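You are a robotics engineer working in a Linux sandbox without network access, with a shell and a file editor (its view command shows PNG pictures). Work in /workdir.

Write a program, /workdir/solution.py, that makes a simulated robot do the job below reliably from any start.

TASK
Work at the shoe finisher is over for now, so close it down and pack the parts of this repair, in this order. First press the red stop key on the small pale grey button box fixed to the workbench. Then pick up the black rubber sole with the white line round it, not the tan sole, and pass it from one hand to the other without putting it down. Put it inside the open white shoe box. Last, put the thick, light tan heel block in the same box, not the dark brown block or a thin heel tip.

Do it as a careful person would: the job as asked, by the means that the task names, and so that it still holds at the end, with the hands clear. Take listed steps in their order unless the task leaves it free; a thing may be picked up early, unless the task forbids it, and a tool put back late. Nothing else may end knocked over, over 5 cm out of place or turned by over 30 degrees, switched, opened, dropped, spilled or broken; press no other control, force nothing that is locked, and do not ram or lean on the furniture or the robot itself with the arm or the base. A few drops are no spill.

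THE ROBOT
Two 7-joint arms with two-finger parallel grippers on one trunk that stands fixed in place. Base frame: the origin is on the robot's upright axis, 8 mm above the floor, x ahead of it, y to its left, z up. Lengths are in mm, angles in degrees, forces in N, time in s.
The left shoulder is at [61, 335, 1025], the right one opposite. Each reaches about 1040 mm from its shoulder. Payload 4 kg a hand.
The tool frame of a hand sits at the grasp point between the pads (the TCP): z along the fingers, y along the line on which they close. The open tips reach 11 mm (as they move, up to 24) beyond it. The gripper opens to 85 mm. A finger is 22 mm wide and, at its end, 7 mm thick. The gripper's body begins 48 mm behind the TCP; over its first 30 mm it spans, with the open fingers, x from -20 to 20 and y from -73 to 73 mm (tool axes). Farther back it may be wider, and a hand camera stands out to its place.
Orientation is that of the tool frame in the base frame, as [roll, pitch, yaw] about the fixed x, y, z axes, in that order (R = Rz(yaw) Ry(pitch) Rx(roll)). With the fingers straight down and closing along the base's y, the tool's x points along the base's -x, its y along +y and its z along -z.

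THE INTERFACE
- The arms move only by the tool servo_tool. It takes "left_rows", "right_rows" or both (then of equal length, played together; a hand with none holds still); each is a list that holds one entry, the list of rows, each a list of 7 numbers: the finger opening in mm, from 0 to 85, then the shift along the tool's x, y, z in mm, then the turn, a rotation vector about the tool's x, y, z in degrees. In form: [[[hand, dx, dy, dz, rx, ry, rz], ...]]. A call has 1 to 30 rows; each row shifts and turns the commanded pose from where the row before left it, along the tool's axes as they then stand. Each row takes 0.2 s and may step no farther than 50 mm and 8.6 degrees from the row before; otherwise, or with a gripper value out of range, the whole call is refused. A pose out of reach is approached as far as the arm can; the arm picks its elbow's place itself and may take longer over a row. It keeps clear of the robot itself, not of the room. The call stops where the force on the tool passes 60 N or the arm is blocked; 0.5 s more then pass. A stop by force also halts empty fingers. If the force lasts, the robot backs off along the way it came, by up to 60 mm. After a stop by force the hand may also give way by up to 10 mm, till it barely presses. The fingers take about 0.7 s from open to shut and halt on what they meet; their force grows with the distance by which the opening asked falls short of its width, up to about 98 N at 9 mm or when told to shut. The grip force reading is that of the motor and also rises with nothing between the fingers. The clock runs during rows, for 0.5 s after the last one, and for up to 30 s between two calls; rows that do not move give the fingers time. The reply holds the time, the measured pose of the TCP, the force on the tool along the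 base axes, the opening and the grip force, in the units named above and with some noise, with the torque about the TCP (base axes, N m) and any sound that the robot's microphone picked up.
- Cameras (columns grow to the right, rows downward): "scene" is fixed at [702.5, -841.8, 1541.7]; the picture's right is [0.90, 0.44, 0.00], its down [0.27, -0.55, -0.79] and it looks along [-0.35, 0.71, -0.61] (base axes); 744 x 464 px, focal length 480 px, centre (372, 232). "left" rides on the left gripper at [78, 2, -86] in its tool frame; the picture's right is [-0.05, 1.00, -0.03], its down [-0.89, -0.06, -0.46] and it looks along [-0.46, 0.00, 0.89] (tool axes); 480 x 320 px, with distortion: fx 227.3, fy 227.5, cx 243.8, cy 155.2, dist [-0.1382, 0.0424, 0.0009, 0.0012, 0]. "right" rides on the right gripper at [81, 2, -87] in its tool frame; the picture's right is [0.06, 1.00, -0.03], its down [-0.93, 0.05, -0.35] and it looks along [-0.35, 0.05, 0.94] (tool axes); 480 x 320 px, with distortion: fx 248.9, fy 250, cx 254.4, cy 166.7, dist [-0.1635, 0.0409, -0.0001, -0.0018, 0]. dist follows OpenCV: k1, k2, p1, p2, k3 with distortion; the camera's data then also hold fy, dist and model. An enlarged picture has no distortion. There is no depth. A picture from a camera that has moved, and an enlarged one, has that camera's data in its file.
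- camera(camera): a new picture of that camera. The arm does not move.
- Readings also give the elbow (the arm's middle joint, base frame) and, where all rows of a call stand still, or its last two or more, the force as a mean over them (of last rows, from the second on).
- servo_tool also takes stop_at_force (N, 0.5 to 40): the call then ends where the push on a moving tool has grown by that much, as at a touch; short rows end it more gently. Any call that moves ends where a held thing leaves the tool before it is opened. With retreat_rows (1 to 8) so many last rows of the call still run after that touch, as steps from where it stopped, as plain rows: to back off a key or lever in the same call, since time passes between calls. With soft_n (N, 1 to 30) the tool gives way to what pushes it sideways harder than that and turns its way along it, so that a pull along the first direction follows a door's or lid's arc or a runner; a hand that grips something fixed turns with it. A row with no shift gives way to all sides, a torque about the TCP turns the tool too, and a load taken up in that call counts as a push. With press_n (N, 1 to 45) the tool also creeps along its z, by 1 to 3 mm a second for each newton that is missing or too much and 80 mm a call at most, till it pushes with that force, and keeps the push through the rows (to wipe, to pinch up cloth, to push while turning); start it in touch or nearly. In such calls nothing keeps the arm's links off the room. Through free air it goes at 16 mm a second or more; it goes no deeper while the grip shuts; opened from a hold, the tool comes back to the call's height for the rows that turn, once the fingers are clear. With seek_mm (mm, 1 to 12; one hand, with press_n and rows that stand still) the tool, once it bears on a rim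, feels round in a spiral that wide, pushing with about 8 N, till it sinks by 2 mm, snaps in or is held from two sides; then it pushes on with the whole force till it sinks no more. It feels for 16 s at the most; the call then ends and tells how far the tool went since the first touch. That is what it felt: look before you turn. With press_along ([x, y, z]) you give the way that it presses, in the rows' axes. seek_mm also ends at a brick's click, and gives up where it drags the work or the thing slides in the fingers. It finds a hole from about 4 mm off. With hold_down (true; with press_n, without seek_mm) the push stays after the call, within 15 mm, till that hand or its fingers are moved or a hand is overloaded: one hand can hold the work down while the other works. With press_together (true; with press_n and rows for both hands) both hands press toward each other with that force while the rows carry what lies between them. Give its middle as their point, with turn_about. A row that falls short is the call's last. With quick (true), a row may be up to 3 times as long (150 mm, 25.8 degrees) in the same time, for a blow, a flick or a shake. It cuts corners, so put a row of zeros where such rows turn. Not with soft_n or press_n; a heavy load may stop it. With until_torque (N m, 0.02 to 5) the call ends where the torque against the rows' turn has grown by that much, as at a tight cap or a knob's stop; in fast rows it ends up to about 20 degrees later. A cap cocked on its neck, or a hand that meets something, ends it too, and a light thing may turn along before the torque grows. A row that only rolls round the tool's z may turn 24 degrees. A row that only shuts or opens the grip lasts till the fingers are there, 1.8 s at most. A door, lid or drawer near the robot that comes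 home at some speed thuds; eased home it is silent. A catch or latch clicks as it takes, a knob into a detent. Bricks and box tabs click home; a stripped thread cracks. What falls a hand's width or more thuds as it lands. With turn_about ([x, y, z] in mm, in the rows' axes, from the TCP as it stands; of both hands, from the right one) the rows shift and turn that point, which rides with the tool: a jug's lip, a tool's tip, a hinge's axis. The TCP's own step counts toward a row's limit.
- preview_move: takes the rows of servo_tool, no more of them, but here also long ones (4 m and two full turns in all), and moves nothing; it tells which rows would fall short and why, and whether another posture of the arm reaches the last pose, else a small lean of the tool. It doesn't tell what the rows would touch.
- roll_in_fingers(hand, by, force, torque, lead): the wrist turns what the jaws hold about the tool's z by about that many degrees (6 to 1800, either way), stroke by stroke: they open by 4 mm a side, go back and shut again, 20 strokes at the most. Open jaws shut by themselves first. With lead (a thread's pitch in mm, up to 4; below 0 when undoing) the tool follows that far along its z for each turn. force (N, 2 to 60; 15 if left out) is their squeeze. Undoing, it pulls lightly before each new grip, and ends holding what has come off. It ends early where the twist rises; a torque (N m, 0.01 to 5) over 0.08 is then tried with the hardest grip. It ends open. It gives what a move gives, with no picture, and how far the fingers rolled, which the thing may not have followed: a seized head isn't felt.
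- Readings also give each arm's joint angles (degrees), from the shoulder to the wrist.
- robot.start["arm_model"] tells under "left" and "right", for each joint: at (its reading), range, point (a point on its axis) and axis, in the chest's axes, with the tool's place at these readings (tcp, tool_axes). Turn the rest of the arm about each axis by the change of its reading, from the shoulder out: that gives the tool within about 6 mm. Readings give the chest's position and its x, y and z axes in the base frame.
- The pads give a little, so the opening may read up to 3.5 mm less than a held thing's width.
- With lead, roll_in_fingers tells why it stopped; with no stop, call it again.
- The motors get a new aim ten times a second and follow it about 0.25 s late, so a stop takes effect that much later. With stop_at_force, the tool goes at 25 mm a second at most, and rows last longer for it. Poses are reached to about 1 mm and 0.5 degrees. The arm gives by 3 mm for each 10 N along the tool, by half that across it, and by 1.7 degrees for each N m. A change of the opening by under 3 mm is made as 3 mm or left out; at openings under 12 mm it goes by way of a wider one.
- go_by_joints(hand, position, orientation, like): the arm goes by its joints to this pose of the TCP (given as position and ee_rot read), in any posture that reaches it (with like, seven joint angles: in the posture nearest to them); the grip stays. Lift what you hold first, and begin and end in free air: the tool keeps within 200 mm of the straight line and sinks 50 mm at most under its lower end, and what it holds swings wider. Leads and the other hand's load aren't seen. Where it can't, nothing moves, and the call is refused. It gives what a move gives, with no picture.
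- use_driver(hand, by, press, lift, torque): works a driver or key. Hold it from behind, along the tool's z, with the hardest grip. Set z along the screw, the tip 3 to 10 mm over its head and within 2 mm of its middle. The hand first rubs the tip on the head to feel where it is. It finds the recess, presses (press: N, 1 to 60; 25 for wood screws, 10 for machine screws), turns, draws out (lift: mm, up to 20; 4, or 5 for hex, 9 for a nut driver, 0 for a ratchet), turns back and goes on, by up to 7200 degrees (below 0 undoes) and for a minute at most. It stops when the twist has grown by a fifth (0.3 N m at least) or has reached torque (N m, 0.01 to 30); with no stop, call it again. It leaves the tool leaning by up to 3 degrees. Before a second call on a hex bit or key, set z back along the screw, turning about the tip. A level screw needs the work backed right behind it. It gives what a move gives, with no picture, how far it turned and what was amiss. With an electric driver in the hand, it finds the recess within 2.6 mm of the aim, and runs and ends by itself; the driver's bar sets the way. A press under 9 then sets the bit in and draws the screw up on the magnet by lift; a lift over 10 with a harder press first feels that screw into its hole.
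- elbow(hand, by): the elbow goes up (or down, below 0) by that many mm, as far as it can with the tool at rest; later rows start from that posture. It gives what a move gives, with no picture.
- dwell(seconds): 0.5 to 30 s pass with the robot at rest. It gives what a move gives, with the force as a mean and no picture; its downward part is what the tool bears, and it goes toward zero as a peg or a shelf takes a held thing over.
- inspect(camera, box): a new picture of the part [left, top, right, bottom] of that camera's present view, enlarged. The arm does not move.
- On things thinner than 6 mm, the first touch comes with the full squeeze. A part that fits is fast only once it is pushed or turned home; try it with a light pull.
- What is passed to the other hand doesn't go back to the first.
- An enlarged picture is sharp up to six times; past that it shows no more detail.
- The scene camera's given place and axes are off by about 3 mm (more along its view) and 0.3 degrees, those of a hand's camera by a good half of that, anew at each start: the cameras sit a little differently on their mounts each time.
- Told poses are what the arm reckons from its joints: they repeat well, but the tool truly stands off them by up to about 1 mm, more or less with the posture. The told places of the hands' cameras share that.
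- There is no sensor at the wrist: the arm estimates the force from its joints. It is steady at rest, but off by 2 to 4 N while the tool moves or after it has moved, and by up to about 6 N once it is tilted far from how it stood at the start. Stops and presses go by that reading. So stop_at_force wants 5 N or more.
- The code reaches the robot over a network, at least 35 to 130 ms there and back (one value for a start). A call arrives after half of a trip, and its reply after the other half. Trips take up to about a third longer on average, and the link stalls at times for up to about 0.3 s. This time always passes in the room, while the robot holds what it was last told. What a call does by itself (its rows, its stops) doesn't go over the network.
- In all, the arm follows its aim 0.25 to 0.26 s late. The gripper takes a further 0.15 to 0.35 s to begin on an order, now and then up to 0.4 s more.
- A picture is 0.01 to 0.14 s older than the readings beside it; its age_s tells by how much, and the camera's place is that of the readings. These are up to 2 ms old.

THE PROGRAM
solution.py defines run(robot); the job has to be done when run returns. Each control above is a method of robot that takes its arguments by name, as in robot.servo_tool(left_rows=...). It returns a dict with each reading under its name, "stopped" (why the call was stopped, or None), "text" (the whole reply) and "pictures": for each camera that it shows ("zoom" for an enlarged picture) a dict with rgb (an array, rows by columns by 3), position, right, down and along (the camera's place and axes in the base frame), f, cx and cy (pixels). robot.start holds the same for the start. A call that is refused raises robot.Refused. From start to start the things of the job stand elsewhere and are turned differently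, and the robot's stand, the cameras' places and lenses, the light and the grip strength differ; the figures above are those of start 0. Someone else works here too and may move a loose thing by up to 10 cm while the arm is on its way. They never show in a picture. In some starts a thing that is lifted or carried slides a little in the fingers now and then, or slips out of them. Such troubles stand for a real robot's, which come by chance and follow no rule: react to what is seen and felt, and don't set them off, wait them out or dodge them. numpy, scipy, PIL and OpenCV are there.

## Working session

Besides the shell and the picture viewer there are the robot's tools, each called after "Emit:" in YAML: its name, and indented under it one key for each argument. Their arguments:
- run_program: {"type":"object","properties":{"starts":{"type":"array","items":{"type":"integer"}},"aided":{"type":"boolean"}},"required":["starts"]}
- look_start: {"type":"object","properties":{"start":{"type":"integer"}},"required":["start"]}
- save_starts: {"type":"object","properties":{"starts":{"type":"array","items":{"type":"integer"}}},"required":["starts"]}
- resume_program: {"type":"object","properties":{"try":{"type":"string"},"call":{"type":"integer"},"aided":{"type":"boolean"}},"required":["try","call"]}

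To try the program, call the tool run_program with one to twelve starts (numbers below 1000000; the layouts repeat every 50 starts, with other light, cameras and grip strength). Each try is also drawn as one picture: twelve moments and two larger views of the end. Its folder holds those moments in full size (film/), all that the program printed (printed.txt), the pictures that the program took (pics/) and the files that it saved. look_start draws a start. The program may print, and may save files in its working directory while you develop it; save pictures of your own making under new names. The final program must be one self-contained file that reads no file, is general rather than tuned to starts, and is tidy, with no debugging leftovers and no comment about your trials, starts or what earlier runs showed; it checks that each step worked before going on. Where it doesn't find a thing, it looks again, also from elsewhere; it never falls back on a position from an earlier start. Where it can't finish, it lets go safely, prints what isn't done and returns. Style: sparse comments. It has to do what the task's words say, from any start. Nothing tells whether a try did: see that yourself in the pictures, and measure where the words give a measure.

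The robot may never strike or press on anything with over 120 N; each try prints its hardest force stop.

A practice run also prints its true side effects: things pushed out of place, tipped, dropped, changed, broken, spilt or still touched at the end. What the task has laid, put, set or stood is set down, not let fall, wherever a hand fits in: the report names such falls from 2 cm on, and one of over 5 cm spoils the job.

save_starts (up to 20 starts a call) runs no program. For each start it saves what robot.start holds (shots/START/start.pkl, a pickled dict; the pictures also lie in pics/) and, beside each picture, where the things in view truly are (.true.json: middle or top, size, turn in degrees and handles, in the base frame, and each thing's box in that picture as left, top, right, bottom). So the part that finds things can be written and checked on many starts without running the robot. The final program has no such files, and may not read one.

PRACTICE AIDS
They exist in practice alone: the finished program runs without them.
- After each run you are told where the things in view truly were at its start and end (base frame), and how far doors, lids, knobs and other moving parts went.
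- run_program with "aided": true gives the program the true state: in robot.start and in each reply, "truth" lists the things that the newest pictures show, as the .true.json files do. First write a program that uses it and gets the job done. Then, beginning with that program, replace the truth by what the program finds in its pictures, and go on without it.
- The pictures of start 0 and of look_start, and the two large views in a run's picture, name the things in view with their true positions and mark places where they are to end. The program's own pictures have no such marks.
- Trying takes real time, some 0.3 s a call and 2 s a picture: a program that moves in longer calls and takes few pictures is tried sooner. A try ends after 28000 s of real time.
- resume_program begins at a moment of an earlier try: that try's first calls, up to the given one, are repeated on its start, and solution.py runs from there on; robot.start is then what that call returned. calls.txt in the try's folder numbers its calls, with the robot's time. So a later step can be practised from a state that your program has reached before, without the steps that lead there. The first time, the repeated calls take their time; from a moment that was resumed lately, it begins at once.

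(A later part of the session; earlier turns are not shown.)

```bash
cd /workdir && wc dev/main.py && cat dev/main.py | sed -n 1,480p
```

```text
  969  5321 46395 dev/main.py
"""Stop the finisher, then pack the black sole (passed between the hands) and the heel block."""
from dataclasses import dataclass, replace
from itertools import product

import cv2
import numpy as np
from scipy.interpolate import splev, splprep
from scipy.optimize import least_squares
from scipy.spatial.transform import Rotation

UP = np.array([0.0, 0.0, 1.0])
SIDE = {'left': 1, 'right': -1}
OTHER = {'left': 'right', 'right': 'left'}
OPEN = 85
STILL = [0] * 6
SIDEWAYS_POSTURE = [-19, 56, -32, 111, -82, 65, 70]
WORK_AREA = np.array([[250.0, -520.0], [900.0, 720.0]])
LOOK_HEIGHT = 1100
LOOKOUTS = [(620, 300, 0), (620, -100, 0), (680, 120, 10), (660, -260, 10), (660, 520, 10), (520, -300, 0),
            (520, 100, 0), (760, 60, 30), (740, -200, 30)]

SOLE_THICKNESS = 4.5
SOLE_MARGIN = 5.7
SOLE_WAIST = -23.5
SOLE_SKEW = -1.5
SOLE_LINE = [(141, 0), (136, 18.5), (122, 34.5), (104, 45.5), (80, 48), (55, 48.5), (34, 43), (10, 33.5),
             (-18, 26), (-45, 30), (-70, 34.5), (-95, 36.5), (-115, 32), (-130, 21), (-136, 6), (-135, -6),
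             (-128, -20), (-114, -28.5), (-95, -32.5), (-70, -32), (-45, -32), (-18, -33), (10, -40),
             (35, -45), (57, -47), (80, -42), (103, -33.5), (120, -23.5), (134, -12)]
BLOCK_SIZE = np.array([66.0, 70.0, 24.0])
BOX_INSIDE = np.array([306.0, 186.0, 116.0])
BOX_WALL = 3.0
BOX_FLOOR = 4.0
BUTTON_BOX_SIZE = (80.0, 125.0)
KEY_HEIGHT = 54.0
KEY_SIZE = 23.0
KEY_SPACING = 54.0


# ---------------------------------------------------------------- geometry

def unit(v):
    return v / np.linalg.norm(v, axis=-1, keepdims=True)


def wrap(degrees):
    return (degrees + 180) % 360 - 180


def bearing(v):
    return np.degrees(np.arctan2(v[1], v[0]))


def turn(x=0.0, y=0.0, z=0.0):
    return Rotation.from_rotvec([x, y, z], degrees=True).as_matrix()


def downward(heading, lean=0.0):
    """Fingers down, the camera's side towards heading, the tips leaning that way too."""
    return turn(z=heading) @ turn(x=180) @ turn(y=lean)


def sideways(hand):
    """Fingers level and pointing at the other arm's side, the camera ahead."""
    return turn(x=-90 * SIDE[hand]) @ downward(0)


def at_height(point, z):
    return np.array([point[0], point[1], z])


def plane_grid(area, z, cell):
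    x, y = np.meshgrid(np.arange(area[0][0], area[1][0], cell), np.arange(area[0][1], area[1][1], cell))
    return np.stack([x, y, np.full(x.shape, z)], -1)


def around(point, radius):
    return np.array([point[:2] - radius, point[:2] + radius])


def tip_reach(gap):
    return np.interp(gap, [0, 40, 66, 77, 85], [24, 22.5, 18, 14.5, 11])


def finger_boxes(gap):
    for side in (-1, 1):
        yield (-13, 13), (side * (gap / 2 - 3), side * (gap / 2 + 11)), (-35, tip_reach(gap) + 3)
        yield (-20, 20), (side * (gap / 2 - 8), side * 75), (-70, -22)


HAND_PARTS = [((-11, 11), (-50, 50), (-25, 11)), ((-20, 20), (-73, 73), (-78, -25)),
              ((-45, 45), (-45, 45), (-320, -78)), ((40, 105), (-45, 45), (-135, -68)),
              ((-70, -35), (-30, 30), (-125, -72))]
HAND_POINTS = np.array([point for part in HAND_PARTS for point in product(*(np.linspace(*span, 9) for span in part))])


@dataclass
class Pose:
    """Where a flat outline lies, and how much of it was seen and borne out."""
    centre: np.ndarray
    axes: np.ndarray
    scale: float = 1.0
    seen: float = 0.0
    support: float = 0.0

    def at(self, local):
        return self.centre + self.scale * np.asarray(local, float) @ self.axes.T

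    def local(self, points):
        return (points - self.centre) @ self.axes

    def distance(self, other, radius):
        """How far a point within radius of the centre may lie, on the level, from its place in the other pose."""
        return np.linalg.norm((self.centre - other.centre)[:2]) + radius * np.radians(abs(wrap(self.yaw - other.yaw)))

    @property
    def yaw(self):
        return bearing(self.axes[:, 0])

    @property
    def upward(self):
        return self.axes[:, 2] * np.sign(self.axes[2, 2])

    @property
    def tilt(self):
        return np.degrees(np.arccos(min(self.upward[2], 1)))


class Outline:
    """A closed flat curve; each tone weighs the log colours so that they tend to be higher inside it."""

    def __init__(self, corners, tones, contrast, cell, smooth=False, grow=0.0, line=False):
        corners = np.array([*corners, corners[0]], float)
        spline = splprep(corners.T, s=0, k=3 if smooth else 1, per=smooth)[0]
        along = (np.arange(96) + 0.5) / 96
        flat = np.zeros(len(along))
        self.normals = np.cross(unit(np.column_stack([*splev(along, spline, der=1), flat])), UP)
        self.points = np.column_stack([*splev(along, spline), flat]) + grow * self.normals
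        self.radius = np.linalg.norm(self.points, axis=1).max()
        self.tones, self.contrast, self.cell, self.line = np.float32(tones), contrast, cell, line


ARC = np.radians(np.arange(0, 181, 6))
SOLE_LINED = Outline(SOLE_LINE, [(-0.33, -0.33, -0.33)], 0.12, 4, smooth=True, line=True)
SOLE_EDGE = Outline(SOLE_LINE, [(-0.6, -0.4, 0)], 0.25, 4, smooth=True, grow=SOLE_MARGIN)
BLOCK_TOP = Outline([(-33, -35), (33, -35), *zip(33 * np.cos(ARC), 40 * np.sin(ARC) - 5)],
                    [(0.8, 0.2, 0), (1.5, -1, -0.5)], 0.05, 2)
BOX_RIM = Outline(np.array([(-1, -1), (1, -1), (1, 1), (-1, 1)]) * BOX_INSIDE[:2] / 2, [(0, 0, -1)], 0.08, 4)


# ---------------------------------------------------------------- vision

class View:
    def __init__(self, picture, correction=0.0):
        self.rgb = np.asarray(picture['rgb'], np.float32)
        self.log = np.log(cv2.GaussianBlur(self.rgb, (0, 0), 0.6) + 15)
        self.origin = np.array(picture['position'], float) + correction
        self.axes = np.array([picture['right'], picture['down'], picture['along']], float)
        self.focal = np.array([picture['f'], picture.get('fy') or picture['f']], float)
        self.middle = np.array([picture['cx'], picture['cy']]) - 0.5
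        self.dist = np.zeros(5) if picture.get('dist') is None else np.array(picture['dist'], float)
        self.free = np.ones(self.rgb.shape[:2], np.uint8)

    def project(self, points):
        x, y, z = np.moveaxis((points - self.origin) @ self.axes.T, -1, 0)
        x, y = x / np.maximum(z, 1), y / np.maximum(z, 1)
        k1, k2, p1, p2, k3 = self.dist
        r = np.minimum(x * x + y * y, 2.5)
        gain = 1 + r * (k1 + r * (k2 + r * k3)) + 2 * np.clip(p1 * y + p2 * x, -0.02, 0.02)
        return np.stack([x * gain + p2 * r, y * gain + p1 * r], -1) * self.focal + self.middle

    def hide(self, corners):
        if np.min((corners - self.origin) @ self.axes[2]) > 10:
            cv2.fillConvexPoly(self.free, cv2.convexHull(self.project(corners).astype(np.int32)), 0)

    def sample(self, points):
        """Log colours at a 2-D array of places, and which of them are in sight."""
        pixels = np.clip(self.project(points), -9, 9000).astype(np.float32)
        colours = cv2.remap(self.log, pixels, None, cv2.INTER_LINEAR, borderMode=cv2.BORDER_REPLICATE)
        return colours, cv2.remap(self.free, pixels, None, cv2.INTER_NEAREST) > 0

    def colours(self, points):
        colours, seen = self.sample(points[None])
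        return colours[seen]


def bench_height(pairs):
    """The level at which the grain agrees best within each pair of views."""
    def agreement(z):
        grid, total = plane_grid(WORK_AREA, z, 3), 0.0
        for pair in pairs:
            grains = []
            for view in pair:
                colours, seen = view.sample(grid)
                grain = colours[..., 0] - cv2.GaussianBlur(colours[..., 0], (0, 0), 3)
                grains.append(np.tanh(grain / 0.02) * seen)
            total += np.sum(grains[0] * grains[1])
        return total

    rough = max(np.arange(640, 860, 4.0), key=agreement)
    return max(rough + np.arange(-3, 3.1, 0.5), key=agreement)


def rough_poses(view, outline, z, area, scales=(1.0,), flip=0, count=4):
    """Level poses at which the picture's gradients run most like the outline's normals."""
    cell = outline.cell
    pad = int(outline.radius * max(scales) / cell) + 2
    colours, seen = view.sample(plane_grid(area + [[-pad * cell], [pad * cell]], z, cell / 2))
    tone = cv2.pyrDown(cv2.erode(colours @ outline.tones[0], np.ones((5, 5))))
    seen = cv2.erode(seen.astype(np.uint8), np.ones((7, 7)))[::2, ::2]
    slope = np.stack([cv2.Sobel(tone, -1, 1, 0), cv2.Sobel(tone, -1, 0, 1)], -1) / 4
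    slope *= (seen / (np.linalg.norm(slope, axis=-1) + outline.contrast))[..., None]
    left, top, width, height = cv2.boundingRect(seen[pad:-pad, pad:-pad])
    if not width:
        return []
    slope = cv2.GaussianBlur(slope, (0, 0), 0.8)[top:top + height + 2 * pad, left:left + width + 2 * pad]
    trials = [Pose(np.zeros(3), turn(z=yaw) @ turn(x=flip), scale) for scale in scales
              for yaw in np.arange(0, 180 if outline is BOX_RIM else 360, 150 * cell / outline.radius)]
    best, which = np.full((height, width), -np.inf, np.float32), np.zeros((height, width), int)
    for index, trial in enumerate(trials):
        x, y = np.rint(trial.at(outline.points - cell * outline.normals) / cell + pad).astype(int).T[:2]
        template = np.zeros((2 * pad + 1, 2 * pad + 1, 2), np.float32)
        np.add.at(template, (y, x), -(outline.normals @ trial.axes.T)[:, :2])
        score = cv2.matchTemplate(slope, template, cv2.TM_CCORR)
        which[score > best] = index
        best = np.maximum(best, score)
    poses = []
    for _ in range(count):
        x, y = cv2.minMaxLoc(best)[3]
        centre = np.append(area[0] + cell * np.array([left + x, top + y]), z)
        poses.append(replace(trials[which[y, x]], centre=centre, support=best[y, x] / 96))
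        cv2.circle(best, (x, y), pad // 4, -1e9, -1)
    return poses


def edge_planes(view, outline, pose, reach):
    """Edge points near the outline, the sight plane through each, and how many places were in sight."""
    points, normals = pose.at(outline.points), outline.normals @ pose.axes.T
    half = 6 if outline.line else 4
    offsets = np.arange(-2 * reach - half, 2 * reach + half + 1) / 2
    colours, seen = view.sample(points[:, None] + normals[:, None] * offsets[:, None])
    tone, seen, offsets = colours @ outline.tones.T, seen.all(1), offsets[half:-half]
    inner, middle, outer = tone[:, :-2 * half], tone[:, half:-half], tone[:, 2 * half:]
    response = np.minimum(inner, outer) - middle if outline.line else inner - outer
    response = cv2.blur(response.max(-1), (5, 1))
    pick = np.argmax(response * (1 - 0.3 * (offsets / reach) ** 2), 1)
    keep = seen & (response[np.arange(len(pick)), pick] > outline.contrast)
    found = (points + normals * offsets[pick, None])[keep]
    planes = unit(np.cross(found - view.origin, np.cross(normals[keep], pose.axes[:, 2])))
    return outline.points[keep], found, planes, seen.sum()


def fit_outline(views, outline, guess, slack, reaches=(10, 6, 4, 4)):
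    """slack: how freely the pose may shift (x, y, z), turn (x, y, z) and scale, in its own axes."""
    def varied(x):
        d = x * slack
        return Pose(guess.centre + guess.axes @ d[:3], guess.axes @ turn(*d[3:6]), guess.scale + d[6])

    def misses(x):
        return np.sum((varied(x).at(model) - found) * planes, 1)

    x = np.zeros(7)
    for reach in reaches:
        edges = [edge_planes(view, outline, varied(x), reach) for view in views]
        model, found, planes = (np.concatenate([edge[i] for edge in edges]) for i in range(3))
        if len(found) < 15:
            return replace(guess, seen=0.0, support=0.0)
        for spread in (reach, reach / 2, reach / 4):
            miss = misses(x)
            weight = 0.3 / (1 + (miss / spread) ** 2)
            slope = np.column_stack([(misses(x + 0.01 * e) - miss) / 0.01 for e in np.eye(7)]) * weight[:, None]
            x = x - np.linalg.solve(slope.T @ slope + np.eye(7), slope.T @ (weight * miss) + x)
    in_sight = sum(edge[3] for edge in edges)
    return replace(varied(x), seen=in_sight / len(views) / len(outline.points),
                   support=np.sum(np.abs(misses(x)) < 1 + outline.cell / 4) / in_sight)


def track(view, outline, pose):
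    """The outline where it was last seen, give or take a little; None if it is not there."""
    now = fit_outline([view], outline, pose, [10, 10, 2, 0, 0, 5, 0])
    return now if now.support > 0.52 and now.distance(pose, 40) < 8 else None


def likeliest(poses):
    return max(poses, key=lambda pose: pose.support ** 2 * pose.seen, default=None)


def interior(view, outline, pose):
    return view.colours(pose.at(np.concatenate([outline.points * k for k in (0.3, 0.5, 0.7)])))


def find_sole(views, z, area=WORK_AREA, flips=(0,)):
    """The black sole lying on a surface at height z; a flip of 180 is the plain underside up."""
    found = []
    slack = [10, 10, 1.5, 0, 0, 5, 0.01]
    for view, flip in product(views, flips):
        outline = SOLE_EDGE if flip else SOLE_LINED
        for guess in rough_poses(view, outline, z + SOLE_THICKNESS, area, flip=flip, count=6):
            pose = fit_outline([view], outline, guess, slack, reaches=(12, 8, 4, 4))
            if not flip and 0.2 < pose.support < 0.8:
                pose = likeliest([pose, fit_outline([view], SOLE_EDGE, pose, slack, reaches=(4, 4))])
            if pose.seen < 0.4 or pose.support < 0.65:
                continue
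            inside = np.median(interior(view, SOLE_EDGE, pose), 0)
            outside = np.percentile(view.colours(pose.at(SOLE_EDGE.points + 4 * SOLE_EDGE.normals)), 70, 0)
            if inside[0] < outside[0] - 0.4 and inside[0] - inside[2] < 0.4:
                found.append(pose)
    return likeliest(found)


def find_block(views, z, area=WORK_AREA, last=None):
    """The smooth, light tan D shape whose top is a block's height above z, or more where it lies on something."""
    found = []
    slack = [15, 15, 20, 15, 15, 15, 0]
    top, scale = (last.centre[2], last.scale) if last else (z + BLOCK_SIZE[2], 1.0)
    for view in views:
        for guess in rough_poses(view, BLOCK_TOP, top, area, [scale]) + [last] * bool(last):
            pose = fit_outline([view], BLOCK_TOP, guess, slack)
            if pose.seen > 0.6 and 0.45 < pose.support < 0.95:
                slants = [replace(guess, axes=turn(x, y) @ guess.axes) for x, y in product((-18, 18), repeat=2)]
                pose = likeliest(fit_outline([view], BLOCK_TOP, start, slack) for start in [pose, *slants])
            if pose.seen < 0.6 or pose.support < 0.82 or pose.tilt > 45:
                continue
            colours = interior(view, BLOCK_TOP, pose)
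            red = colours[:, 0]
            speckle = np.median(np.abs(red[6:] - 2 * red[3:-3] + red[:-6]))
            smooth = speckle < max(0.028, 8 / np.linalg.norm(pose.centre - view.origin))
            if not smooth or np.median(red - colours[:, 2]) < 0.25:
                continue
            if len(views) > 1:
                witnesses = [v for v in views if len(v.colours(pose.at(BLOCK_TOP.points))) > 55]
                pose = fit_outline(witnesses, BLOCK_TOP, pose, [20, 20, 20, 15, 15, 15, 0.02], (14, 8, 4, 4))
                if len(witnesses) < 2 or pose.support < 0.72:
                    continue
            raised = pose.centre[2] - z - BLOCK_SIZE[2]
            if -BLOCK_SIZE[2] / 2 < raised < 5 and pose.tilt < 9:
                found.append(replace(pose, centre=at_height(pose.centre, z + BLOCK_SIZE[2]), axes=turn(z=pose.yaw)))
            elif -5 < raised < 90 and pose.support > 0.85:
                found.append(pose)
    return likeliest(found)


def find_box(views, z):
    """The inner edge of the white rim; the box's height grows with its scale."""
    found = []
    for view in views:
        for guess in rough_poses(view, BOX_RIM, z + BOX_INSIDE[2], WORK_AREA, np.arange(0.86, 1.15, 0.04)):
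            sight = guess.centre - view.origin
            stretch = (view.origin[2] - z) / (BOX_INSIDE[2] * guess.scale - sight[2])
            guess = Pose(view.origin + stretch * sight, guess.axes, stretch * guess.scale)
            pose = fit_outline(views, BOX_RIM, guess, [20, 20, 4, 0, 0, 5, 0.05])
            if pose.seen * len(views) > 0.75 and pose.support > 0.8:
                found.append(pose)
    return likeliest(found)


def find_keys(view, z, area=WORK_AREA):
    """Where a red and a green key side by side on pale grey appear in the plane at height z."""
    colours, seen = view.sample(plane_grid(area, z, 1))
    redness = cv2.GaussianBlur(colours[..., 0] - colours[..., 1], (0, 0), 1)
    spots = {1: [], -1: []}
    for sign in spots:
        lift = cv2.morphologyEx(sign * redness, cv2.MORPH_TOPHAT, np.ones((41, 41))) * seen
        lift = cv2.morphologyEx(lift, cv2.MORPH_CLOSE, np.ones((7, 7)))
        marked = (lift > 0.12) & (lift > 0.45 * cv2.dilate(lift, np.ones((13, 13))))
        for contour in cv2.findContours(marked.astype(np.uint8), cv2.RETR_LIST, cv2.CHAIN_APPROX_SIMPLE)[0]:
            middle, size, _ = cv2.minAreaRect(contour)
            if 0.7 * KEY_SIZE < min(size) and max(size) < 1.5 * KEY_SIZE:
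                spots[sign].append((np.array(middle), cv2.getRectSubPix(lift, (15, 15), middle).mean()))
    pairs = []
    for (red, red_lift), (green, green_lift) in product(spots[1], spots[-1]):
        between = cv2.getRectSubPix(colours, (9, 9), tuple((red + green) / 2)).mean((0, 1))
        pale = between[2] > np.median(colours[seen][:, 2]) + 0.2 and np.ptp(between) < 0.5
        if pale and abs(np.linalg.norm(red - green) - KEY_SPACING) < 10:
            pairs.append((min(red_lift, green_lift), np.column_stack([[red, green] + area[0], [z, z]])))
    return max(pairs, key=lambda pair: pair[0])[1] if pairs else None


def triangulate_keys(sightings):
    """Both keys' places and the camera's offset in the tool frame, from (view, tool axes, keys) triples."""
    def misses(x):
        offset = np.append(x[6:], 0)
        rays = [np.cross(x[:6].reshape(2, 3) - view.origin - axes @ offset, unit(keys - view.origin))
                for view, axes, keys in sightings]
        return np.append(rays, 0.2 * x[6:])

    x = least_squares(misses, np.append(sightings[-1][2], [0, 0]), loss='soft_l1').x
    return x[:6].reshape(2, 3), np.append(x[6:], 0)


# ---------------------------------------------------------------- the arms

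class Trouble(Exception):
    """A step did not work out."""


class Arms:
    def __init__(self, robot):
        self.robot = robot
        self.state = dict(robot.start)
        self.opening = dict.fromkeys(SIDE, OPEN)
        self.camera_offset = dict.fromkeys(SIDE, np.zeros(3))
        model = robot.start['arm_model']
        chain = {hand: np.array([*model[hand]['point'][1::2], model[hand]['tcp']]) for hand in SIDE}
        self.shoulder = {hand: chain[hand][0] + robot.start['chest position'] for hand in SIDE}
        self.upper_arm, self.forearm, self.hand_length = np.linalg.norm(np.diff(chain['left'], axis=0), axis=1)
        self.reach = self.upper_arm + self.forearm - 12

    def call(self, control, **arguments):
        reply = getattr(self.robot, control)(**arguments)
        self.state.update(reply)
        return reply

    def pose(self, hand):
        axes = Rotation.from_euler('xyz', self.state[hand + '_ee_rot'], degrees=True).as_matrix()
        return np.array(self.state[hand + '_position'], float), axes

    def gap(self, hand):
        return self.state[hand + '_finger_gap']

    def holds(self, hand):
        return self.gap(hand) > self.opening[hand] + 3

    def look(self, camera):
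        """A picture with the hands blanked out."""
        picture = self.robot.camera(camera=camera)['pictures'][camera]
        view = View(picture, self.pose(camera)[1] @ self.camera_offset[camera] if camera in SIDE else 0)
        for hand in SIDE:
            position, axes = self.pose(hand)
            for part in finger_boxes(self.gap(hand)) if hand == camera else HAND_PARTS:
                view.hide(position + np.array(list(product(*part))) @ axes.T)
        return view

    def to_wrist(self, hand, position, axes):
        return position - self.hand_length * axes[:, 2] - self.shoulder[hand]

    def spare_reach(self, hand, position, axes):
        return self.reach - np.linalg.norm(self.to_wrist(hand, position, axes))

    def drawn_in(self, hand, position, axes):
        """The position, brought level towards the shoulder as far as the arm's reach demands."""
        arm = self.to_wrist(hand, position, axes)
        excess = np.linalg.norm(arm[:2]) - np.sqrt(self.reach ** 2 - arm[2] ** 2)
        return position - max(excess, 0) * unit(arm * [1, 1, 0])

    def elbow_up_posture(self, hand, position, axes):
        arm, upper, fore = self.to_wrist(hand, position, axes), self.upper_arm, self.forearm
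        bend = np.arccos(np.clip((arm @ arm - upper ** 2 - fore ** 2) / (2 * upper * fore), -1, 1))
        lift = np.arccos(unit(arm)[2]) - np.arctan2(fore * np.sin(bend), upper + fore * np.cos(bend))
        lift, bend = np.degrees([lift, bend])
        roll = np.clip(wrap(bearing(axes[:, 0]) - bearing(arm)), -140, 140)
        return [-SIDE[hand] * bearing(arm), lift, 0, bend, 0, 180 - lift - bend, -SIDE[hand] * roll]

    def play(self, hand, rows, **options):
        for first in range(0, len(rows), 30):
            part = [[float(value) for value in (self.opening[hand], *row)] for row in rows[first:first + 30]]
            reply = self.call('servo_tool', **{hand + '_rows': [part]}, **options)
            if reply['stopped']:
                break
        return reply

    def glide(self, hand, goal, goal_axes, step, **options):
        """Goes in a straight line, step mm a row; returns why it was stopped, if it was."""
        for _ in range(3):
            position, axes = self.pose(hand)
            spin = Rotation.from_matrix(axes.T @ goal_axes).as_rotvec(degrees=True)
            count = int(max(np.linalg.norm(goal - position) / step, np.linalg.norm(spin) / 8)) + 1
            rows = [[*(goal - position) @ axes @ turn(*spin * i / count) / count, *spin / count] for i in range(count)]
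            stopped = self.play(hand, rows, **options)['stopped']
            if not (stopped and 'left the tool' in stopped and self.holds(hand)):
                break
        return stopped

    def move(self, hand, position, axes, step=35):
        stopped = self.glide(hand, position, axes, step)
        if stopped:
            raise Trouble(stopped)

    def move_exactly(self, hand, position, axes, step=35):
        self.move(hand, position, axes, step)
```

```bash
cd /workdir && cat dev/main.py | sed -n 481,1000p
```

```text
        if np.linalg.norm(self.pose(hand)[0] - position) > 0.6:
            self.move(hand, position, axes)

    def feel(self, hand, position, axes, step=2, force=6):
        """Moves slowly; tells whether something stopped the hand."""
        return bool(self.glide(hand, position, axes, step, stop_at_force=force))

    def swing(self, hand, position, axes, posture=None):
        position = self.drawn_in(hand, np.array(position, float), axes)
        posture = posture or self.elbow_up_posture(hand, position, axes)
        try:
            reply = self.call('go_by_joints', hand=hand, position=position.tolist(), like=[float(q) for q in posture],
                              orientation=Rotation.from_matrix(axes).as_euler('xyz', degrees=True).tolist())
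        except self.robot.Refused:
            self.move(hand, position, axes)
        else:
            if reply['stopped']:
                raise Trouble(reply['stopped'])
        if np.linalg.norm(self.pose(hand)[0] - position) > 20:
            raise Trouble(f'the {hand} hand cannot get to {position.round()}')

    def fingers(self, hand, *openings):
        for opening in openings:
            self.opening[hand] = opening
            self.play(hand, [STILL])


# ---------------------------------------------------------------- the job

def clearance(position, axes, rim, size):
    """The open hand's least distance from the walls of an upright box, on the side where its fingers are."""
    points = rim.local(position + np.vstack([np.zeros(3), HAND_POINTS]) @ axes.T)
    outside = np.max(np.abs(points[:, :2]) - np.asarray(size[:2]) * rim.scale / 2, 1) - BOX_WALL / 2
    return np.maximum(outside * np.sign(outside[0]) - BOX_WALL / 2, points[:, 2]).min()


def sole_section(along):
    """The width that a finger pad meets at this place along the sole, and the middle of it."""
    across = SOLE_EDGE.points[np.abs(SOLE_EDGE.points[:, 0] - along) < 14, 1]
    return np.ptp(across), np.array([along, (across.min() + across.max()) / 2, 0])


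def block_grasp(block, angle, lean):
    """angle: the hand's heading against the block's; at 90 and 270 the pads meet its parallel sides."""
    axes = downward(angle, lean)
    lowest_edge = axes @ [-11, 0, tip_reach(BLOCK_SIZE[0])]
    middle = np.array([0, -6 if angle % 180 else 0, 0]) - 8 * axes[:, 2]
    return block.at(at_height(middle, 4 - BLOCK_SIZE[2] - lowest_edge[2])), block.axes @ axes


class Job:
    def __init__(self, robot):
        self.arms = Arms(robot)
        self.setbacks = (Trouble, robot.Refused)
        self.views = []
        self.bench = self.box = self.button_box = self.giver = self.taker = None
        self.taken_from = self.free_spot = None
        self.passed = self.block_carried = False
        self.tried_grips = []

    # Getting about

    def rise(self, hand, height=200, step=30):
        position, axes = self.arms.pose(hand)
        if self.bench is not None and position[2] < self.bench + height - 20:
            self.arms.move(hand, self.arms.drawn_in(hand, at_height(position, self.bench + height), axes), axes, step)

    def park(self, hand):
        position, axes = self.arms.pose(hand)
        place = np.array([380, 400 * SIDE[hand], LOOK_HEIGHT])
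        if axes[2, 2] > -0.3:
            self.arms.move(hand, position - 110 * axes[:, 2], axes, 20)
        if np.linalg.norm(position - place) > 30:
            self.travel(hand, place, downward(0))

    def travel(self, hand, position, axes, posture=None):
        self.rise(hand)
        self.arms.swing(hand, position, axes, posture)

    def check_hold(self, hand, name):
        if not self.arms.holds(hand):
            raise Trouble(f'the {name} is not in the {hand} hand')

    def let_go(self):
        """Puts whatever is held back where it was taken from and brings both hands clear."""
        arms = self.arms
        hands = sorted(SIDE, key=arms.holds)
        for hand in hands:
            if arms.holds(hand) and not arms.holds(OTHER[hand]) and self.taken_from:
                position, axes = self.taken_from
                self.travel(hand, position + 240 * UP, axes)
                arms.move(hand, arms.drawn_in(hand, position + 160 * UP, axes), axes, 15)
                arms.feel(hand, position, axes, step=4, force=8)
            arms.fingers(hand, OPEN)
            self.park(hand)

    def attempt(self, step, tries):
        for count in range(1, tries + 1):
            try:
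                if count > 1:
                    self.views = []
                    self.let_go()
                return step()
            except self.setbacks as setback:
                if count == tries:
                    raise
                print('trying again:', setback)

    # Finding things

    def look_twice(self, x, y, lean=0):
        hand, axes = 'left' if y > 0 else 'right', downward(0, lean)
        far = self.arms.drawn_in(hand, np.array([x, y, LOOK_HEIGHT]), axes)
        self.park(OTHER[hand])
        self.travel(hand, far - [150, 0, 0], axes)
        first = self.arms.look(hand)
        self.arms.move_exactly(hand, far, axes)
        return [first, self.arms.look(hand)]

    def survey(self):
        pairs = [self.look_twice(620, y) for y in (300, -200)]
        self.views = sum(pairs, [])
        self.bench = bench_height(pairs)

    def search(self, name, find):
        found = find(self.views)
        for lookout in LOOKOUTS:
            if found is None:
                found = find(self.look_twice(*lookout))
        if found is None:
            raise Trouble(f'the {name} is nowhere to be seen')
        return found

    def nearer_hand(self, point):
        return min(SIDE, key=lambda hand: np.linalg.norm(point - self.arms.shoulder[hand]))

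    def in_box(self, points, margin=0):
        return bool(np.all(np.abs(self.box.local(points)[..., :2]) < BOX_INSIDE[:2] * self.box.scale / 2 + margin))

    def surface(self, point):
        return self.bench + BOX_FLOOR * self.in_box(point)

    def home_in(self, hand, thing, outline, find, grasp, heights):
        """Comes down over a thing by stages, looking at each, and starts afresh if it has been moved."""
        self.park(OTHER[hand])
        for _ in range(6):
            for stage, height in enumerate(heights):
                position, axes = grasp(thing)
                position = position + height * thing.upward + self.dodge(position, axes)
                if stage:
                    self.arms.move_exactly(hand, position, axes, 25)
                else:
                    self.travel(hand, position, axes)
                view = self.arms.look(hand)
                seen = find(view, thing) or track(view, outline, thing)
                if seen is None and not stage:
                    raise Trouble('it is no longer where it was seen')
                before, thing = thing, seen or thing
                if seen is None or thing.distance(before, 40) > (6 if stage else 16):
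                    break
            else:
                position, axes = grasp(thing)
                dodge = self.dodge(position, axes)
                if dodge.any():
                    self.arms.move(hand, position + heights[-1] * thing.upward - 3 * unit(dodge), axes, 3)
                    self.box.centre = self.box.centre - dodge * [1, 1, 0]
                return thing, position, axes
        raise Trouble('it does not keep still')

    def check_place(self, hand, thing, outline):
        if track(self.arms.look(hand), outline, thing) is None:
            raise Trouble('it does not lie between the fingers')

    def sidesteps(self, position, axes):
        """The shifts, shortest first, that take the open hand down past the shoe box's rim."""
        shifts = [shift * side * axes[:, 1] for shift in range(0, 38, 2) for side in (1, -1)]
        return [shift for shift in shifts if clearance(position + shift, axes, self.box, BOX_INSIDE) > 4]

    def dodge(self, position, axes):
        shifts = self.sidesteps(position, axes)
        if not shifts:
            raise Trouble('it lies too close to the wall of the shoe box')
        return shifts[0]

    # The stop key

    def press_stop(self):
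        arms = self.arms
        level = self.bench + KEY_HEIGHT
        red, green = self.search('button box', lambda views: next(
            (keys for keys in (find_keys(view, level) for view in views) if keys is not None), None))
        hand = self.nearer_hand(red)
        self.park(OTHER[hand])
        sightings = []
        for (x, y, z), heading in (((-30, 90, 170), 0), ((-70, 20, 150), 90), ((-40, 0, 130), 0)):
            go = arms.move_exactly if sightings else self.travel
            go(hand, red + [x, -SIDE[hand] * y, z], downward(-SIDE[hand] * heading))
            view = arms.look(hand)
            keys = find_keys(view, level, around(red, 150))
            if keys is not None:
                sightings.append((view, arms.pose(hand)[1], keys))
        if len(sightings) < 2:
            raise Trouble('the keys do not show from close by')
        (red, green), offset = triangulate_keys(sightings)
        arms.camera_offset[hand] = arms.camera_offset[hand] + offset
        heading = wrap(2 * (bearing(green - red) - 90)) / 2
        self.button_box = Pose((red + green) / 2 + turn(z=heading) @ [8, 0, 3], turn(z=heading))

        # Leaning, the shut fingertips meet the key with one edge and can follow it into its housing.
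        axes = downward(heading, 20)
        touch = red + 3 * UP - axes @ [-11, 0, tip_reach(0)]
        arms.opening[hand] = 0
        arms.move(hand, touch + 40 * UP, axes, 20)
        arms.move_exactly(hand, touch + 8 * UP, axes, 12)
        clicked = False
        for force in (3, 12, 22, 32, 43):
            reply = arms.play(hand, [STILL] * 6, press_n=force, press_along=(-UP @ axes).tolist(), hold_down=True)
            if clicked:
                break
            clicked = 'click' in str(reply.get('heard'))
        arms.move(hand, touch + 100 * UP, axes, 20)
        arms.fingers(hand, OPEN)
        arms.move(hand, red + [-130, -SIDE[hand] * 80, 200], downward(0))
        if not clicked:
            raise Trouble('the stop key did not click')

    # The shoe box

    def locate_box(self):
        self.box = self.search('shoe box', lambda views: find_box(views, self.bench))
        self.taker = self.taker or self.nearer_hand(self.box.centre)
        self.giver = OTHER[self.taker]

    def box_heading(self):
        """Along the box, towards the giving hand's side."""
        return self.box.yaw + 180 * (self.box.axes[1, 0] * SIDE[self.giver] < 0)

    def box_spot(self, ahead, z):
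        return at_height(self.box.centre + ahead * downward(self.box_heading())[:, 0], z)

    def watch_box(self):
        post = np.array([450, self.box.centre[1] + 290 * SIDE[self.giver], self.bench + 380])
        self.travel(self.giver, post, downward(90 * SIDE[self.giver], -28))

    def box_moved(self, view):
        """Checks the box's place, and takes up the new one if it has changed."""
        box = self.box
        fits = [fit_outline([view], BOX_RIM, guess, [20, 20, 2, 0, 0, 5, 0])
                for guess in [box, *rough_poses(view, BOX_RIM, box.centre[2], around(box.centre, 130), [box.scale])]]
        now = likeliest(fit for fit in fits if abs(fit.axes[:, 0] @ box.axes[:, 0]) > 0.7 and fit.seen > 0.5
                        and fit.support > max(0.8, fits[0].support + 0.1))
        if now is None or np.linalg.norm(now.centre - box.centre) < 12:
            return False
        self.box = now
        return True

    def lower_into_box(self, name, way_down):
        """way_down() gives the poses from above the box to just short of the thing's resting place."""
        arms, hand = self.arms, self.taker
        for _ in range(4):
            way = way_down()
            self.rise(hand, way[0][0][2] - self.bench, 15)
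            self.travel(hand, *way[0])
            self.check_hold(hand, name)
            self.watch_box()
            if self.box_moved(arms.look(self.giver)):
                continue
            self.check_hold(hand, name)
            position, axes = way[-1]
            if not any(arms.feel(hand, *pose, step=5, force=8) for pose in way[1:]):
                arms.feel(hand, position - 30 * UP, axes)
            self.check_hold(hand, name)
            if not self.box_moved(arms.look(self.giver)) and arms.pose(hand)[0][2] < position[2] + 15:
                arms.fingers(hand, OPEN)
                self.rise(hand)
                self.park(self.giver)
                return
        raise Trouble(f'the {name} does not go down into the box')

    def look_into_box(self):
        self.park(self.giver)
        self.travel(self.taker, self.box_spot(50, self.bench + 330), downward(self.box_heading()))
        view = self.arms.look(self.taker)
        self.box_moved(view)
        return view

    # The sole

    def sole_near(self, view, last):
        return find_sole([view], self.surface(last.centre), around(last.centre, 130), (0, 180))

    def sole_grasp(self, sole):
        position = at_height(sole.at(sole_section(SOLE_WAIST)[1]), self.surface(sole.centre) + tip_reach(OPEN))
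        return position, downward(bearing((sole.axes @ turn(z=SOLE_SKEW))[:, 0]))

    def pick_sole(self, hand, sole):
        """Grips the waist by its edges and lifts it; returns the sole's pose in the tool frame."""
        arms = self.arms
        outline = SOLE_LINED if sole.axes[2, 2] > 0 else SOLE_EDGE
        sole, position, axes = self.home_in(hand, sole, outline, self.sole_near, self.sole_grasp, (180, 65, 25))
        arms.move_exactly(hand, position + 12 * UP, axes)
        if not arms.feel(hand, position - 12 * UP, axes):
            raise Trouble('the fingertips did not find the bench')
        position[2] = arms.pose(hand)[0][2] + 3
        arms.move(hand, position, axes)
        self.check_place(hand, sole, outline)
        # The tips advance as they shut; small steps keep them on the bench without riding over the sole.
        arms.fingers(hand, 78, 74, 71, 67, 62)
        self.taken_from = position, axes
        self.check_hold(hand, 'sole')
        self.rise(hand, 240, 15)
        self.check_hold(hand, 'sole')
        centre = at_height((sole.centre - position) @ axes, tip_reach(arms.gap(hand)) - SOLE_THICKNESS)
        return Pose(centre, axes.T @ sole.axes, sole.scale)

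    def sole_in_hand(self, hand, held):
        position, axes = self.arms.pose(hand)
        guess = Pose(position + axes @ held.centre, axes @ held.axes, held.scale)
        outline = SOLE_LINED if held.axes[2, 2] < 0 else SOLE_EDGE
        view = self.arms.look(hand)
        sole = fit_outline([view], outline, guess, [8, 2, 2, 2, 10, 5, 0], (12, 8, 6, 4, 3))
        return sole if sole.support > 0.6 else guess

    def hand_over(self, held):
        """The hands meet face to face, the sole on edge between them; returns where along it the taker holds."""
        arms, giver, taker = self.arms, self.giver, self.taker
        meeting = np.array([480, 50 * SIDE[giver], self.bench + 250])
        self.travel(giver, meeting, sideways(giver), SIDEWAYS_POSTURE)
        self.check_hold(giver, 'sole')
        self.travel(taker, meeting + [-28, 170 * SIDE[taker], 0], sideways(taker), SIDEWAYS_POSTURE)
        for _ in range(3):
            self.check_hold(giver, 'sole')
            sole = self.sole_in_hand(giver, held)
            position, axes = arms.pose(giver)
            taken = sole.local(position)[0]
            along = min((min(taken - 28, SOLE_WAIST), max(taken + 28, SOLE_WAIST)), key=lambda s: sole_section(s)[0])
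            axes = sole.axes @ turn(x=180 * (sole.axes[:, 2] @ axes[:, 2] > 0))
            position = sole.at(sole_section(along)[1]) - axes[:, 2]
            arms.move(taker, position - 60 * axes[:, 2], axes)
            arms.move_exactly(taker, position - 24 * axes[:, 2], axes, 15)
            arms.feel(taker, position, axes, step=3)
            if np.linalg.norm(arms.pose(taker)[0] - position) < 6:
                arms.fingers(taker, 80, 76, 72, 65)
                if arms.holds(taker):
                    self.check_hold(giver, 'sole')
                    arms.fingers(giver, OPEN)
                    position, axes = arms.pose(giver)
                    arms.move(giver, position - 130 * axes[:, 2], axes, 20)
                    self.check_hold(taker, 'sole')
                    return along
                arms.fingers(taker, OPEN)
            arms.move(taker, position - 100 * axes[:, 2], axes, 15)
        raise Trouble('the other hand does not get hold of the sole')

    def sole_way_down(self, along):
        """The drooping toe goes in first, then the heel clears the rim, then the toe gets room to lie flat."""
        rim, half = self.box.centre[2], BOX_INSIDE[0] * self.box.scale / 2
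        toe_in, heel_in, flat = min(10, half - 141), max(10, 171 - half), min(10, half - 146)
        stages = [(toe_in, rim + 165, 0), (toe_in, rim + 75, 0), (heel_in, rim + 35, -8), (heel_in, rim - 10, -8),
                  (flat, self.bench + 45, 0), (flat, self.bench + 30, 0)]
        return [(self.box_spot(ahead + along, z), downward(self.box_heading(), lean)) for ahead, z, lean in stages]

    def sole_is_packed(self):
        """Its outline lies within the walls or, where it is too bent to show one, it blackens the floor."""
        view = self.look_into_box()
        sole = find_sole([view], self.bench + BOX_FLOOR, around(self.box.centre, 80), (0, 180))
        if sole is not None:
            return self.in_box(sole.at(SOLE_LINED.points), 15)
        floor = plane_grid(np.outer([-0.5, 0.5], BOX_INSIDE[:2]), BOX_FLOOR - BOX_INSIDE[2], 6)
        red = view.colours(self.box.at(floor.reshape(-1, 3)))[:, 0]
        return np.mean(red < np.percentile(red, 85) - 0.9) > 0.22

    def pack_sole(self):
        if self.box is None or not self.views:
            self.locate_box()
        if self.passed and self.sole_is_packed():
            return
        flips = (0, 180) if self.taken_from else (0,)
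        sole = self.search('black sole', lambda views: find_sole(views, self.bench, flips=flips))
        if self.free_spot is None:
            self.free_spot = sole.at([60, 0, 0])
        if self.passed and self.arms.spare_reach(self.taker, *self.sole_grasp(sole)) > 0:
            self.pick_sole(self.taker, sole)
            along = SOLE_WAIST
        else:
            along = self.hand_over(self.pick_sole(self.giver, sole))
            self.passed = True
        self.lower_into_box('sole', lambda: self.sole_way_down(along))
        if not self.sole_is_packed():
            raise Trouble('the sole does not lie in the box')

    # The heel block

    def block_near(self, view, last):
        return find_block([view], self.surface(last.centre), around(last.centre, 130), last)

    def best_grip(self, hand, block):
        costs = {}
        for angle, lean in product((0, 90, 180, 270), (0, 10, 20, 28, 35)):
            position, axes = block_grasp(block, angle, lean)
            box_room = clearance(position, axes, self.box, BOX_INSIDE)
            key_room = clearance(position, axes, self.button_box, BUTTON_BOX_SIZE)
            roll = abs(wrap(block.yaw + angle - bearing(self.arms.to_wrist(hand, position, axes))))
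            if (self.arms.spare_reach(hand, position + 70 * UP, axes) > 5 and roll < 150 and key_room > 4
                    and self.sidesteps(position, axes)):
                repeats = sum((a % 180 == angle % 180) + ((a, b) == (angle, lean)) for a, b in self.tried_grips)
                costs[angle, lean] = (lean + roll / 12 + 20 * (angle % 180 == 0) + 20 * repeats
                                      + 60 * (box_room < 4) - 2 * min(box_room, key_room, 20))
        return min(costs, key=costs.get, default=None)

    def pick_block(self, hand, block, angle, lean):
        """Grips and lifts the block; returns the tool's height above the block's underside."""
        arms = self.arms

        def grasp(seen):
            position, axes = block_grasp(seen, angle, lean)
            if (arms.spare_reach(hand, position + 70 * UP, axes) < -5
                    or clearance(position, axes, self.button_box, BUTTON_BOX_SIZE) < 0):
                raise Trouble('the heel block needs another grip')
            return position, axes

        self.tried_grips.append((angle, lean))
        block, position, axes = self.home_in(hand, block, BLOCK_TOP, self.block_near, grasp, (175, 70, 45))
        arms.feel(hand, position, axes, step=4, force=7)
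        self.check_place(hand, block, BLOCK_TOP)
        if arms.pose(hand)[0][2] > position[2] + 7:
            raise Trouble('something beside the heel block is in the way')
        arms.fingers(hand, 74, 56)
        self.taken_from = position, axes
        self.check_hold(hand, 'heel block')
        self.tried_grips.clear()
        arms.move(hand, position + 70 * UP, axes, 15)
        self.check_hold(hand, 'heel block')
        return block.local(position)[2] + BLOCK_SIZE[2]

    def carry_towards_box(self):
        """Keeps low over the clear front of the bench, and turns the way that the wrist allows."""
        arms, hand = self.arms, self.taker
        halfway = self.box_spot(BOX_INSIDE[0] * self.box.scale / 2 + 105, 0)
        halfway[0] = self.box.centre[0] + 30
        if any(self.in_box(point, 80) for point in np.linspace(arms.pose(hand)[0], halfway, 10)):
            self.rise(hand, 200, 15)
        position, axes = arms.pose(hand)
        ahead = bearing(arms.to_wrist(hand, position, axes))
        heading = ahead + np.mean(wrap(np.array([bearing(axes[:, 0]), self.box_heading()]) - ahead))
        arms.move(hand, at_height(halfway, position[2]), downward(heading), 25)

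    def block_is_packed(self):
        view = self.look_into_box()
        block = find_block([view], self.bench + BOX_FLOOR + SOLE_THICKNESS, around(self.box.centre, 170))
        return block is not None and self.in_box(block.centre)

    def pack_block(self):
        if self.block_carried and self.block_is_packed():
            return
        block = self.search('heel block', lambda views: find_block(views, self.bench))
        grip = self.best_grip(self.taker, block)
        if grip:
            height = self.pick_block(self.taker, block, *grip)
            self.block_carried = True
            self.carry_towards_box()
            rest = self.bench + BOX_FLOOR + SOLE_THICKNESS + height
            self.lower_into_box('heel block', lambda: [(self.box_spot(40, z), downward(self.box_heading(), grip[1]))
                                                       for z in (self.box.centre[2] + 95, rest + 12)])
        elif not self.in_box(block.centre):
            grip = self.best_grip(self.giver, block)
            if grip:
                self.pick_block(self.giver, block, *grip)
                self.taken_from = at_height(self.free_spot, self.taken_from[0][2]), self.taken_from[1]
            raise Trouble(f'the heel block is out of reach of the {self.taker} hand')
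        if not self.block_is_packed():
            raise Trouble('the heel block does not lie in the box')


def run(robot):
    job = Job(robot)
    steps = [('look over the bench', job.survey, 2), ('press the red stop key', job.press_stop, 3),
             ('pass the black sole between the hands and put it in the box', job.pack_sole, 8),
             ('put the heel block in the box', job.pack_block, 8)]
    try:
        while steps:
            job.attempt(*steps[0][1:])
            print('done:', steps.pop(0)[0])
    except job.setbacks as setback:
        print(f'stopped because {setback}; not done:', ', '.join(name for name, _, _ in steps))
    try:
        job.let_go()
    except job.setbacks as setback:
        print('the hands could not be brought clear:', setback)
```

```bash
cd /workdir && awk 'length>120' dev/main.py; python - <<'E'
import ast,re
src=open('dev/main.py').read()
t=ast.parse(src)
names=set()
for n in ast.walk(t):
    if isinstance(n,(ast.FunctionDef,ast.ClassDef)): names.add(n.name)
for n in t.body:
    if isinstance(n,ast.Assign):
        for x in n.targets: names.add(x.id)
    if isinstance(n,(ast.Import,ast.ImportFrom)):
        for a in n.names: names.add(a.asname or a.name)
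for n in sorted(names):
    if len(re.findall(r'\b'+n+r'\b',src))<2: print('unused',n)
E
cp dev/main.py solution.py; cp dev/main.py dev/main_v16.py; cat dev/debug.py; cat dev/lg; ls
```

```text
import pickle, sys, traceback
_run = run
def run(robot):
    np.set_printoptions(precision=1, suppress=True, linewidth=250)
    log = open('log.txt', 'w'); truth = {}; count = [0]
    def say(*a): print(*a, file=log, flush=True)
    def note(rep):
        t = rep.get('truth') or []
        if isinstance(t, dict): t = t.get('things', t)
        for x in t: truth[x['name']] = x
        return t
    note(robot.start)
    def where():
        return '>'.join(f.name for f in traceback.extract_stack() if hasattr(Job, f.name) and f.name not in ('attempt', '__init__') or f.name in ('feel', 'fingers', 'swing'))
    call0, look0 = Arms.call, Arms.look
    def call(self, control, **a):
        h = a.get('hand') or ('left' if 'left_rows' in a else 'right'); count[0] += 1
        try: r = call0(self, control, **a)
        except robot.Refused as e:
            say(count[0], where(), 'REFUSED', e); raise
        say(count[0], r['clock'], where(), h[0], r[h+'_position'], np.array(r[h+'_ee_rot']).round().astype(int), 'F', np.array(r[h+'_contact_force']).round().astype(int), 'g', r[h+'_finger_gap'], round(r[h+'_grip_force']),
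            np.array(r[h+'_joint angles']).round().astype(int) if control != 'servo_tool' or 'stop_at_force' in a else '', r.get('heard') or '', (r['stopped'] or '')[:75])
        return r
    cam0 = robot.camera; last = {}
    class Proxy:
        def __getattr__(self, n): return getattr(robot, n)
        def camera(self, camera):
            r = cam0(camera=camera); last['t'] = note(r); count[0] += 1; return r
    def look(self, camera):
        v = look0(self, camera)
        d = dict(v.__dict__); d['rgb'] = v.rgb.astype(np.uint8); del d['log']
        pickle.dump((d, dict(truth)), open('v%03d.pkl' % count[0], 'wb'))
        extra = ''
        for h in SIDE:
            if self.holds(h):
                p, R = self.pose(h)
                extra += h[0] + str(sorted((x['name'][5:8], ((np.array(x.get('pivot', x['centre'])) - p) @ R).round().astype(int).tolist()) for x in last['t'] if x['name'][:5] in ('sole ', 'heel ') and np.linalg.norm(x['centre'] - p) < 240))
        say(count[0], where(), 'LOOK', camera, extra)
        return v
    Arms.call, Arms.look = call, look
    def spy(name, key):
        f = globals()[name]
        def g(*a, **k):
            r = f(*a, **k); t = truth.get(key)
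            if r is None: say('   ', name, None)
            else: say('   ', name, r.centre, 'yaw %.1f up %d tilt %.0f s %.3f seen %.2f sup %.2f' % (r.yaw, round(r.axes[2, 2]), r.tilt, r.scale, r.seen, r.support), *(('err', r.centre[:2] - t['centre'][:2], round(wrap(r.yaw - t['yaw']), 1)) if t else ()))
            return r
        globals()[name] = g
    spy('find_sole', 'ribbed sole'); spy('find_block', 'heel block'); spy('find_box', 'shoe box')
    def spym(cls, name, show):
        f = getattr(cls, name)
        def g(self, *a, **k):
            r = f(self, *a, **k); say('   ', name, *show(self, r, *a)); return r
        setattr(cls, name, g)
    def inhand(s, r, h, held):
        p, R = s.arms.pose(h)
        return (r.centre - p) @ R, 'was', held.centre, 'rot', Rotation.from_matrix(held.axes.T @ R.T @ r.axes).as_rotvec(degrees=True), 'seen %.2f sup %.2f' % (r.seen, r.support)
    spym(Job, 'sole_in_hand', inhand)
    spym(Job, 'box_moved', lambda s, r, v: (r, s.box.centre, truth.get('shoe box', {}).get('centre')))
    spym(Job, 'survey', lambda s, r: (s.bench, truth.get('shoe box', {}).get('foot_top_z')))
    spym(Job, 'best_grip', lambda s, r, *a: (r,))
    spym(Job, 'press_stop', lambda s, r: (s.arms.camera_offset['right'], s.button_box.centre, truth.get('red bench button', {}).get('centre'), truth.get('green bench button', {}).get('centre')))
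    fit0 = fit_outline
    def fit(views, outline, guess, *a, **k):
        r = fit0(views, outline, guess, *a, **k)
        if traceback.extract_stack()[-2].name == 'track': say('    check_place d %.1f seen %.2f sup %.2f' % (r.distance(guess, 40), r.seen, r.support))
        return r
    globals()['fit_outline'] = fit
    _run(Proxy())
#!/bin/bash
sed 's/pack_sole>//; s/pack_block>//; s/travel>swing/T/; s/lower_into_box/low/; s/  */ /g; s/stopped in row//; s/(.* hand): //; s/the force on the tool changed.*/TOUCH/; s/the held thing left.*/LEFT/; s/, / /g' /workdir/runs/$1/log.txt | cut -c1-215
dev
pics
runs
shots
solution.py
start0
```

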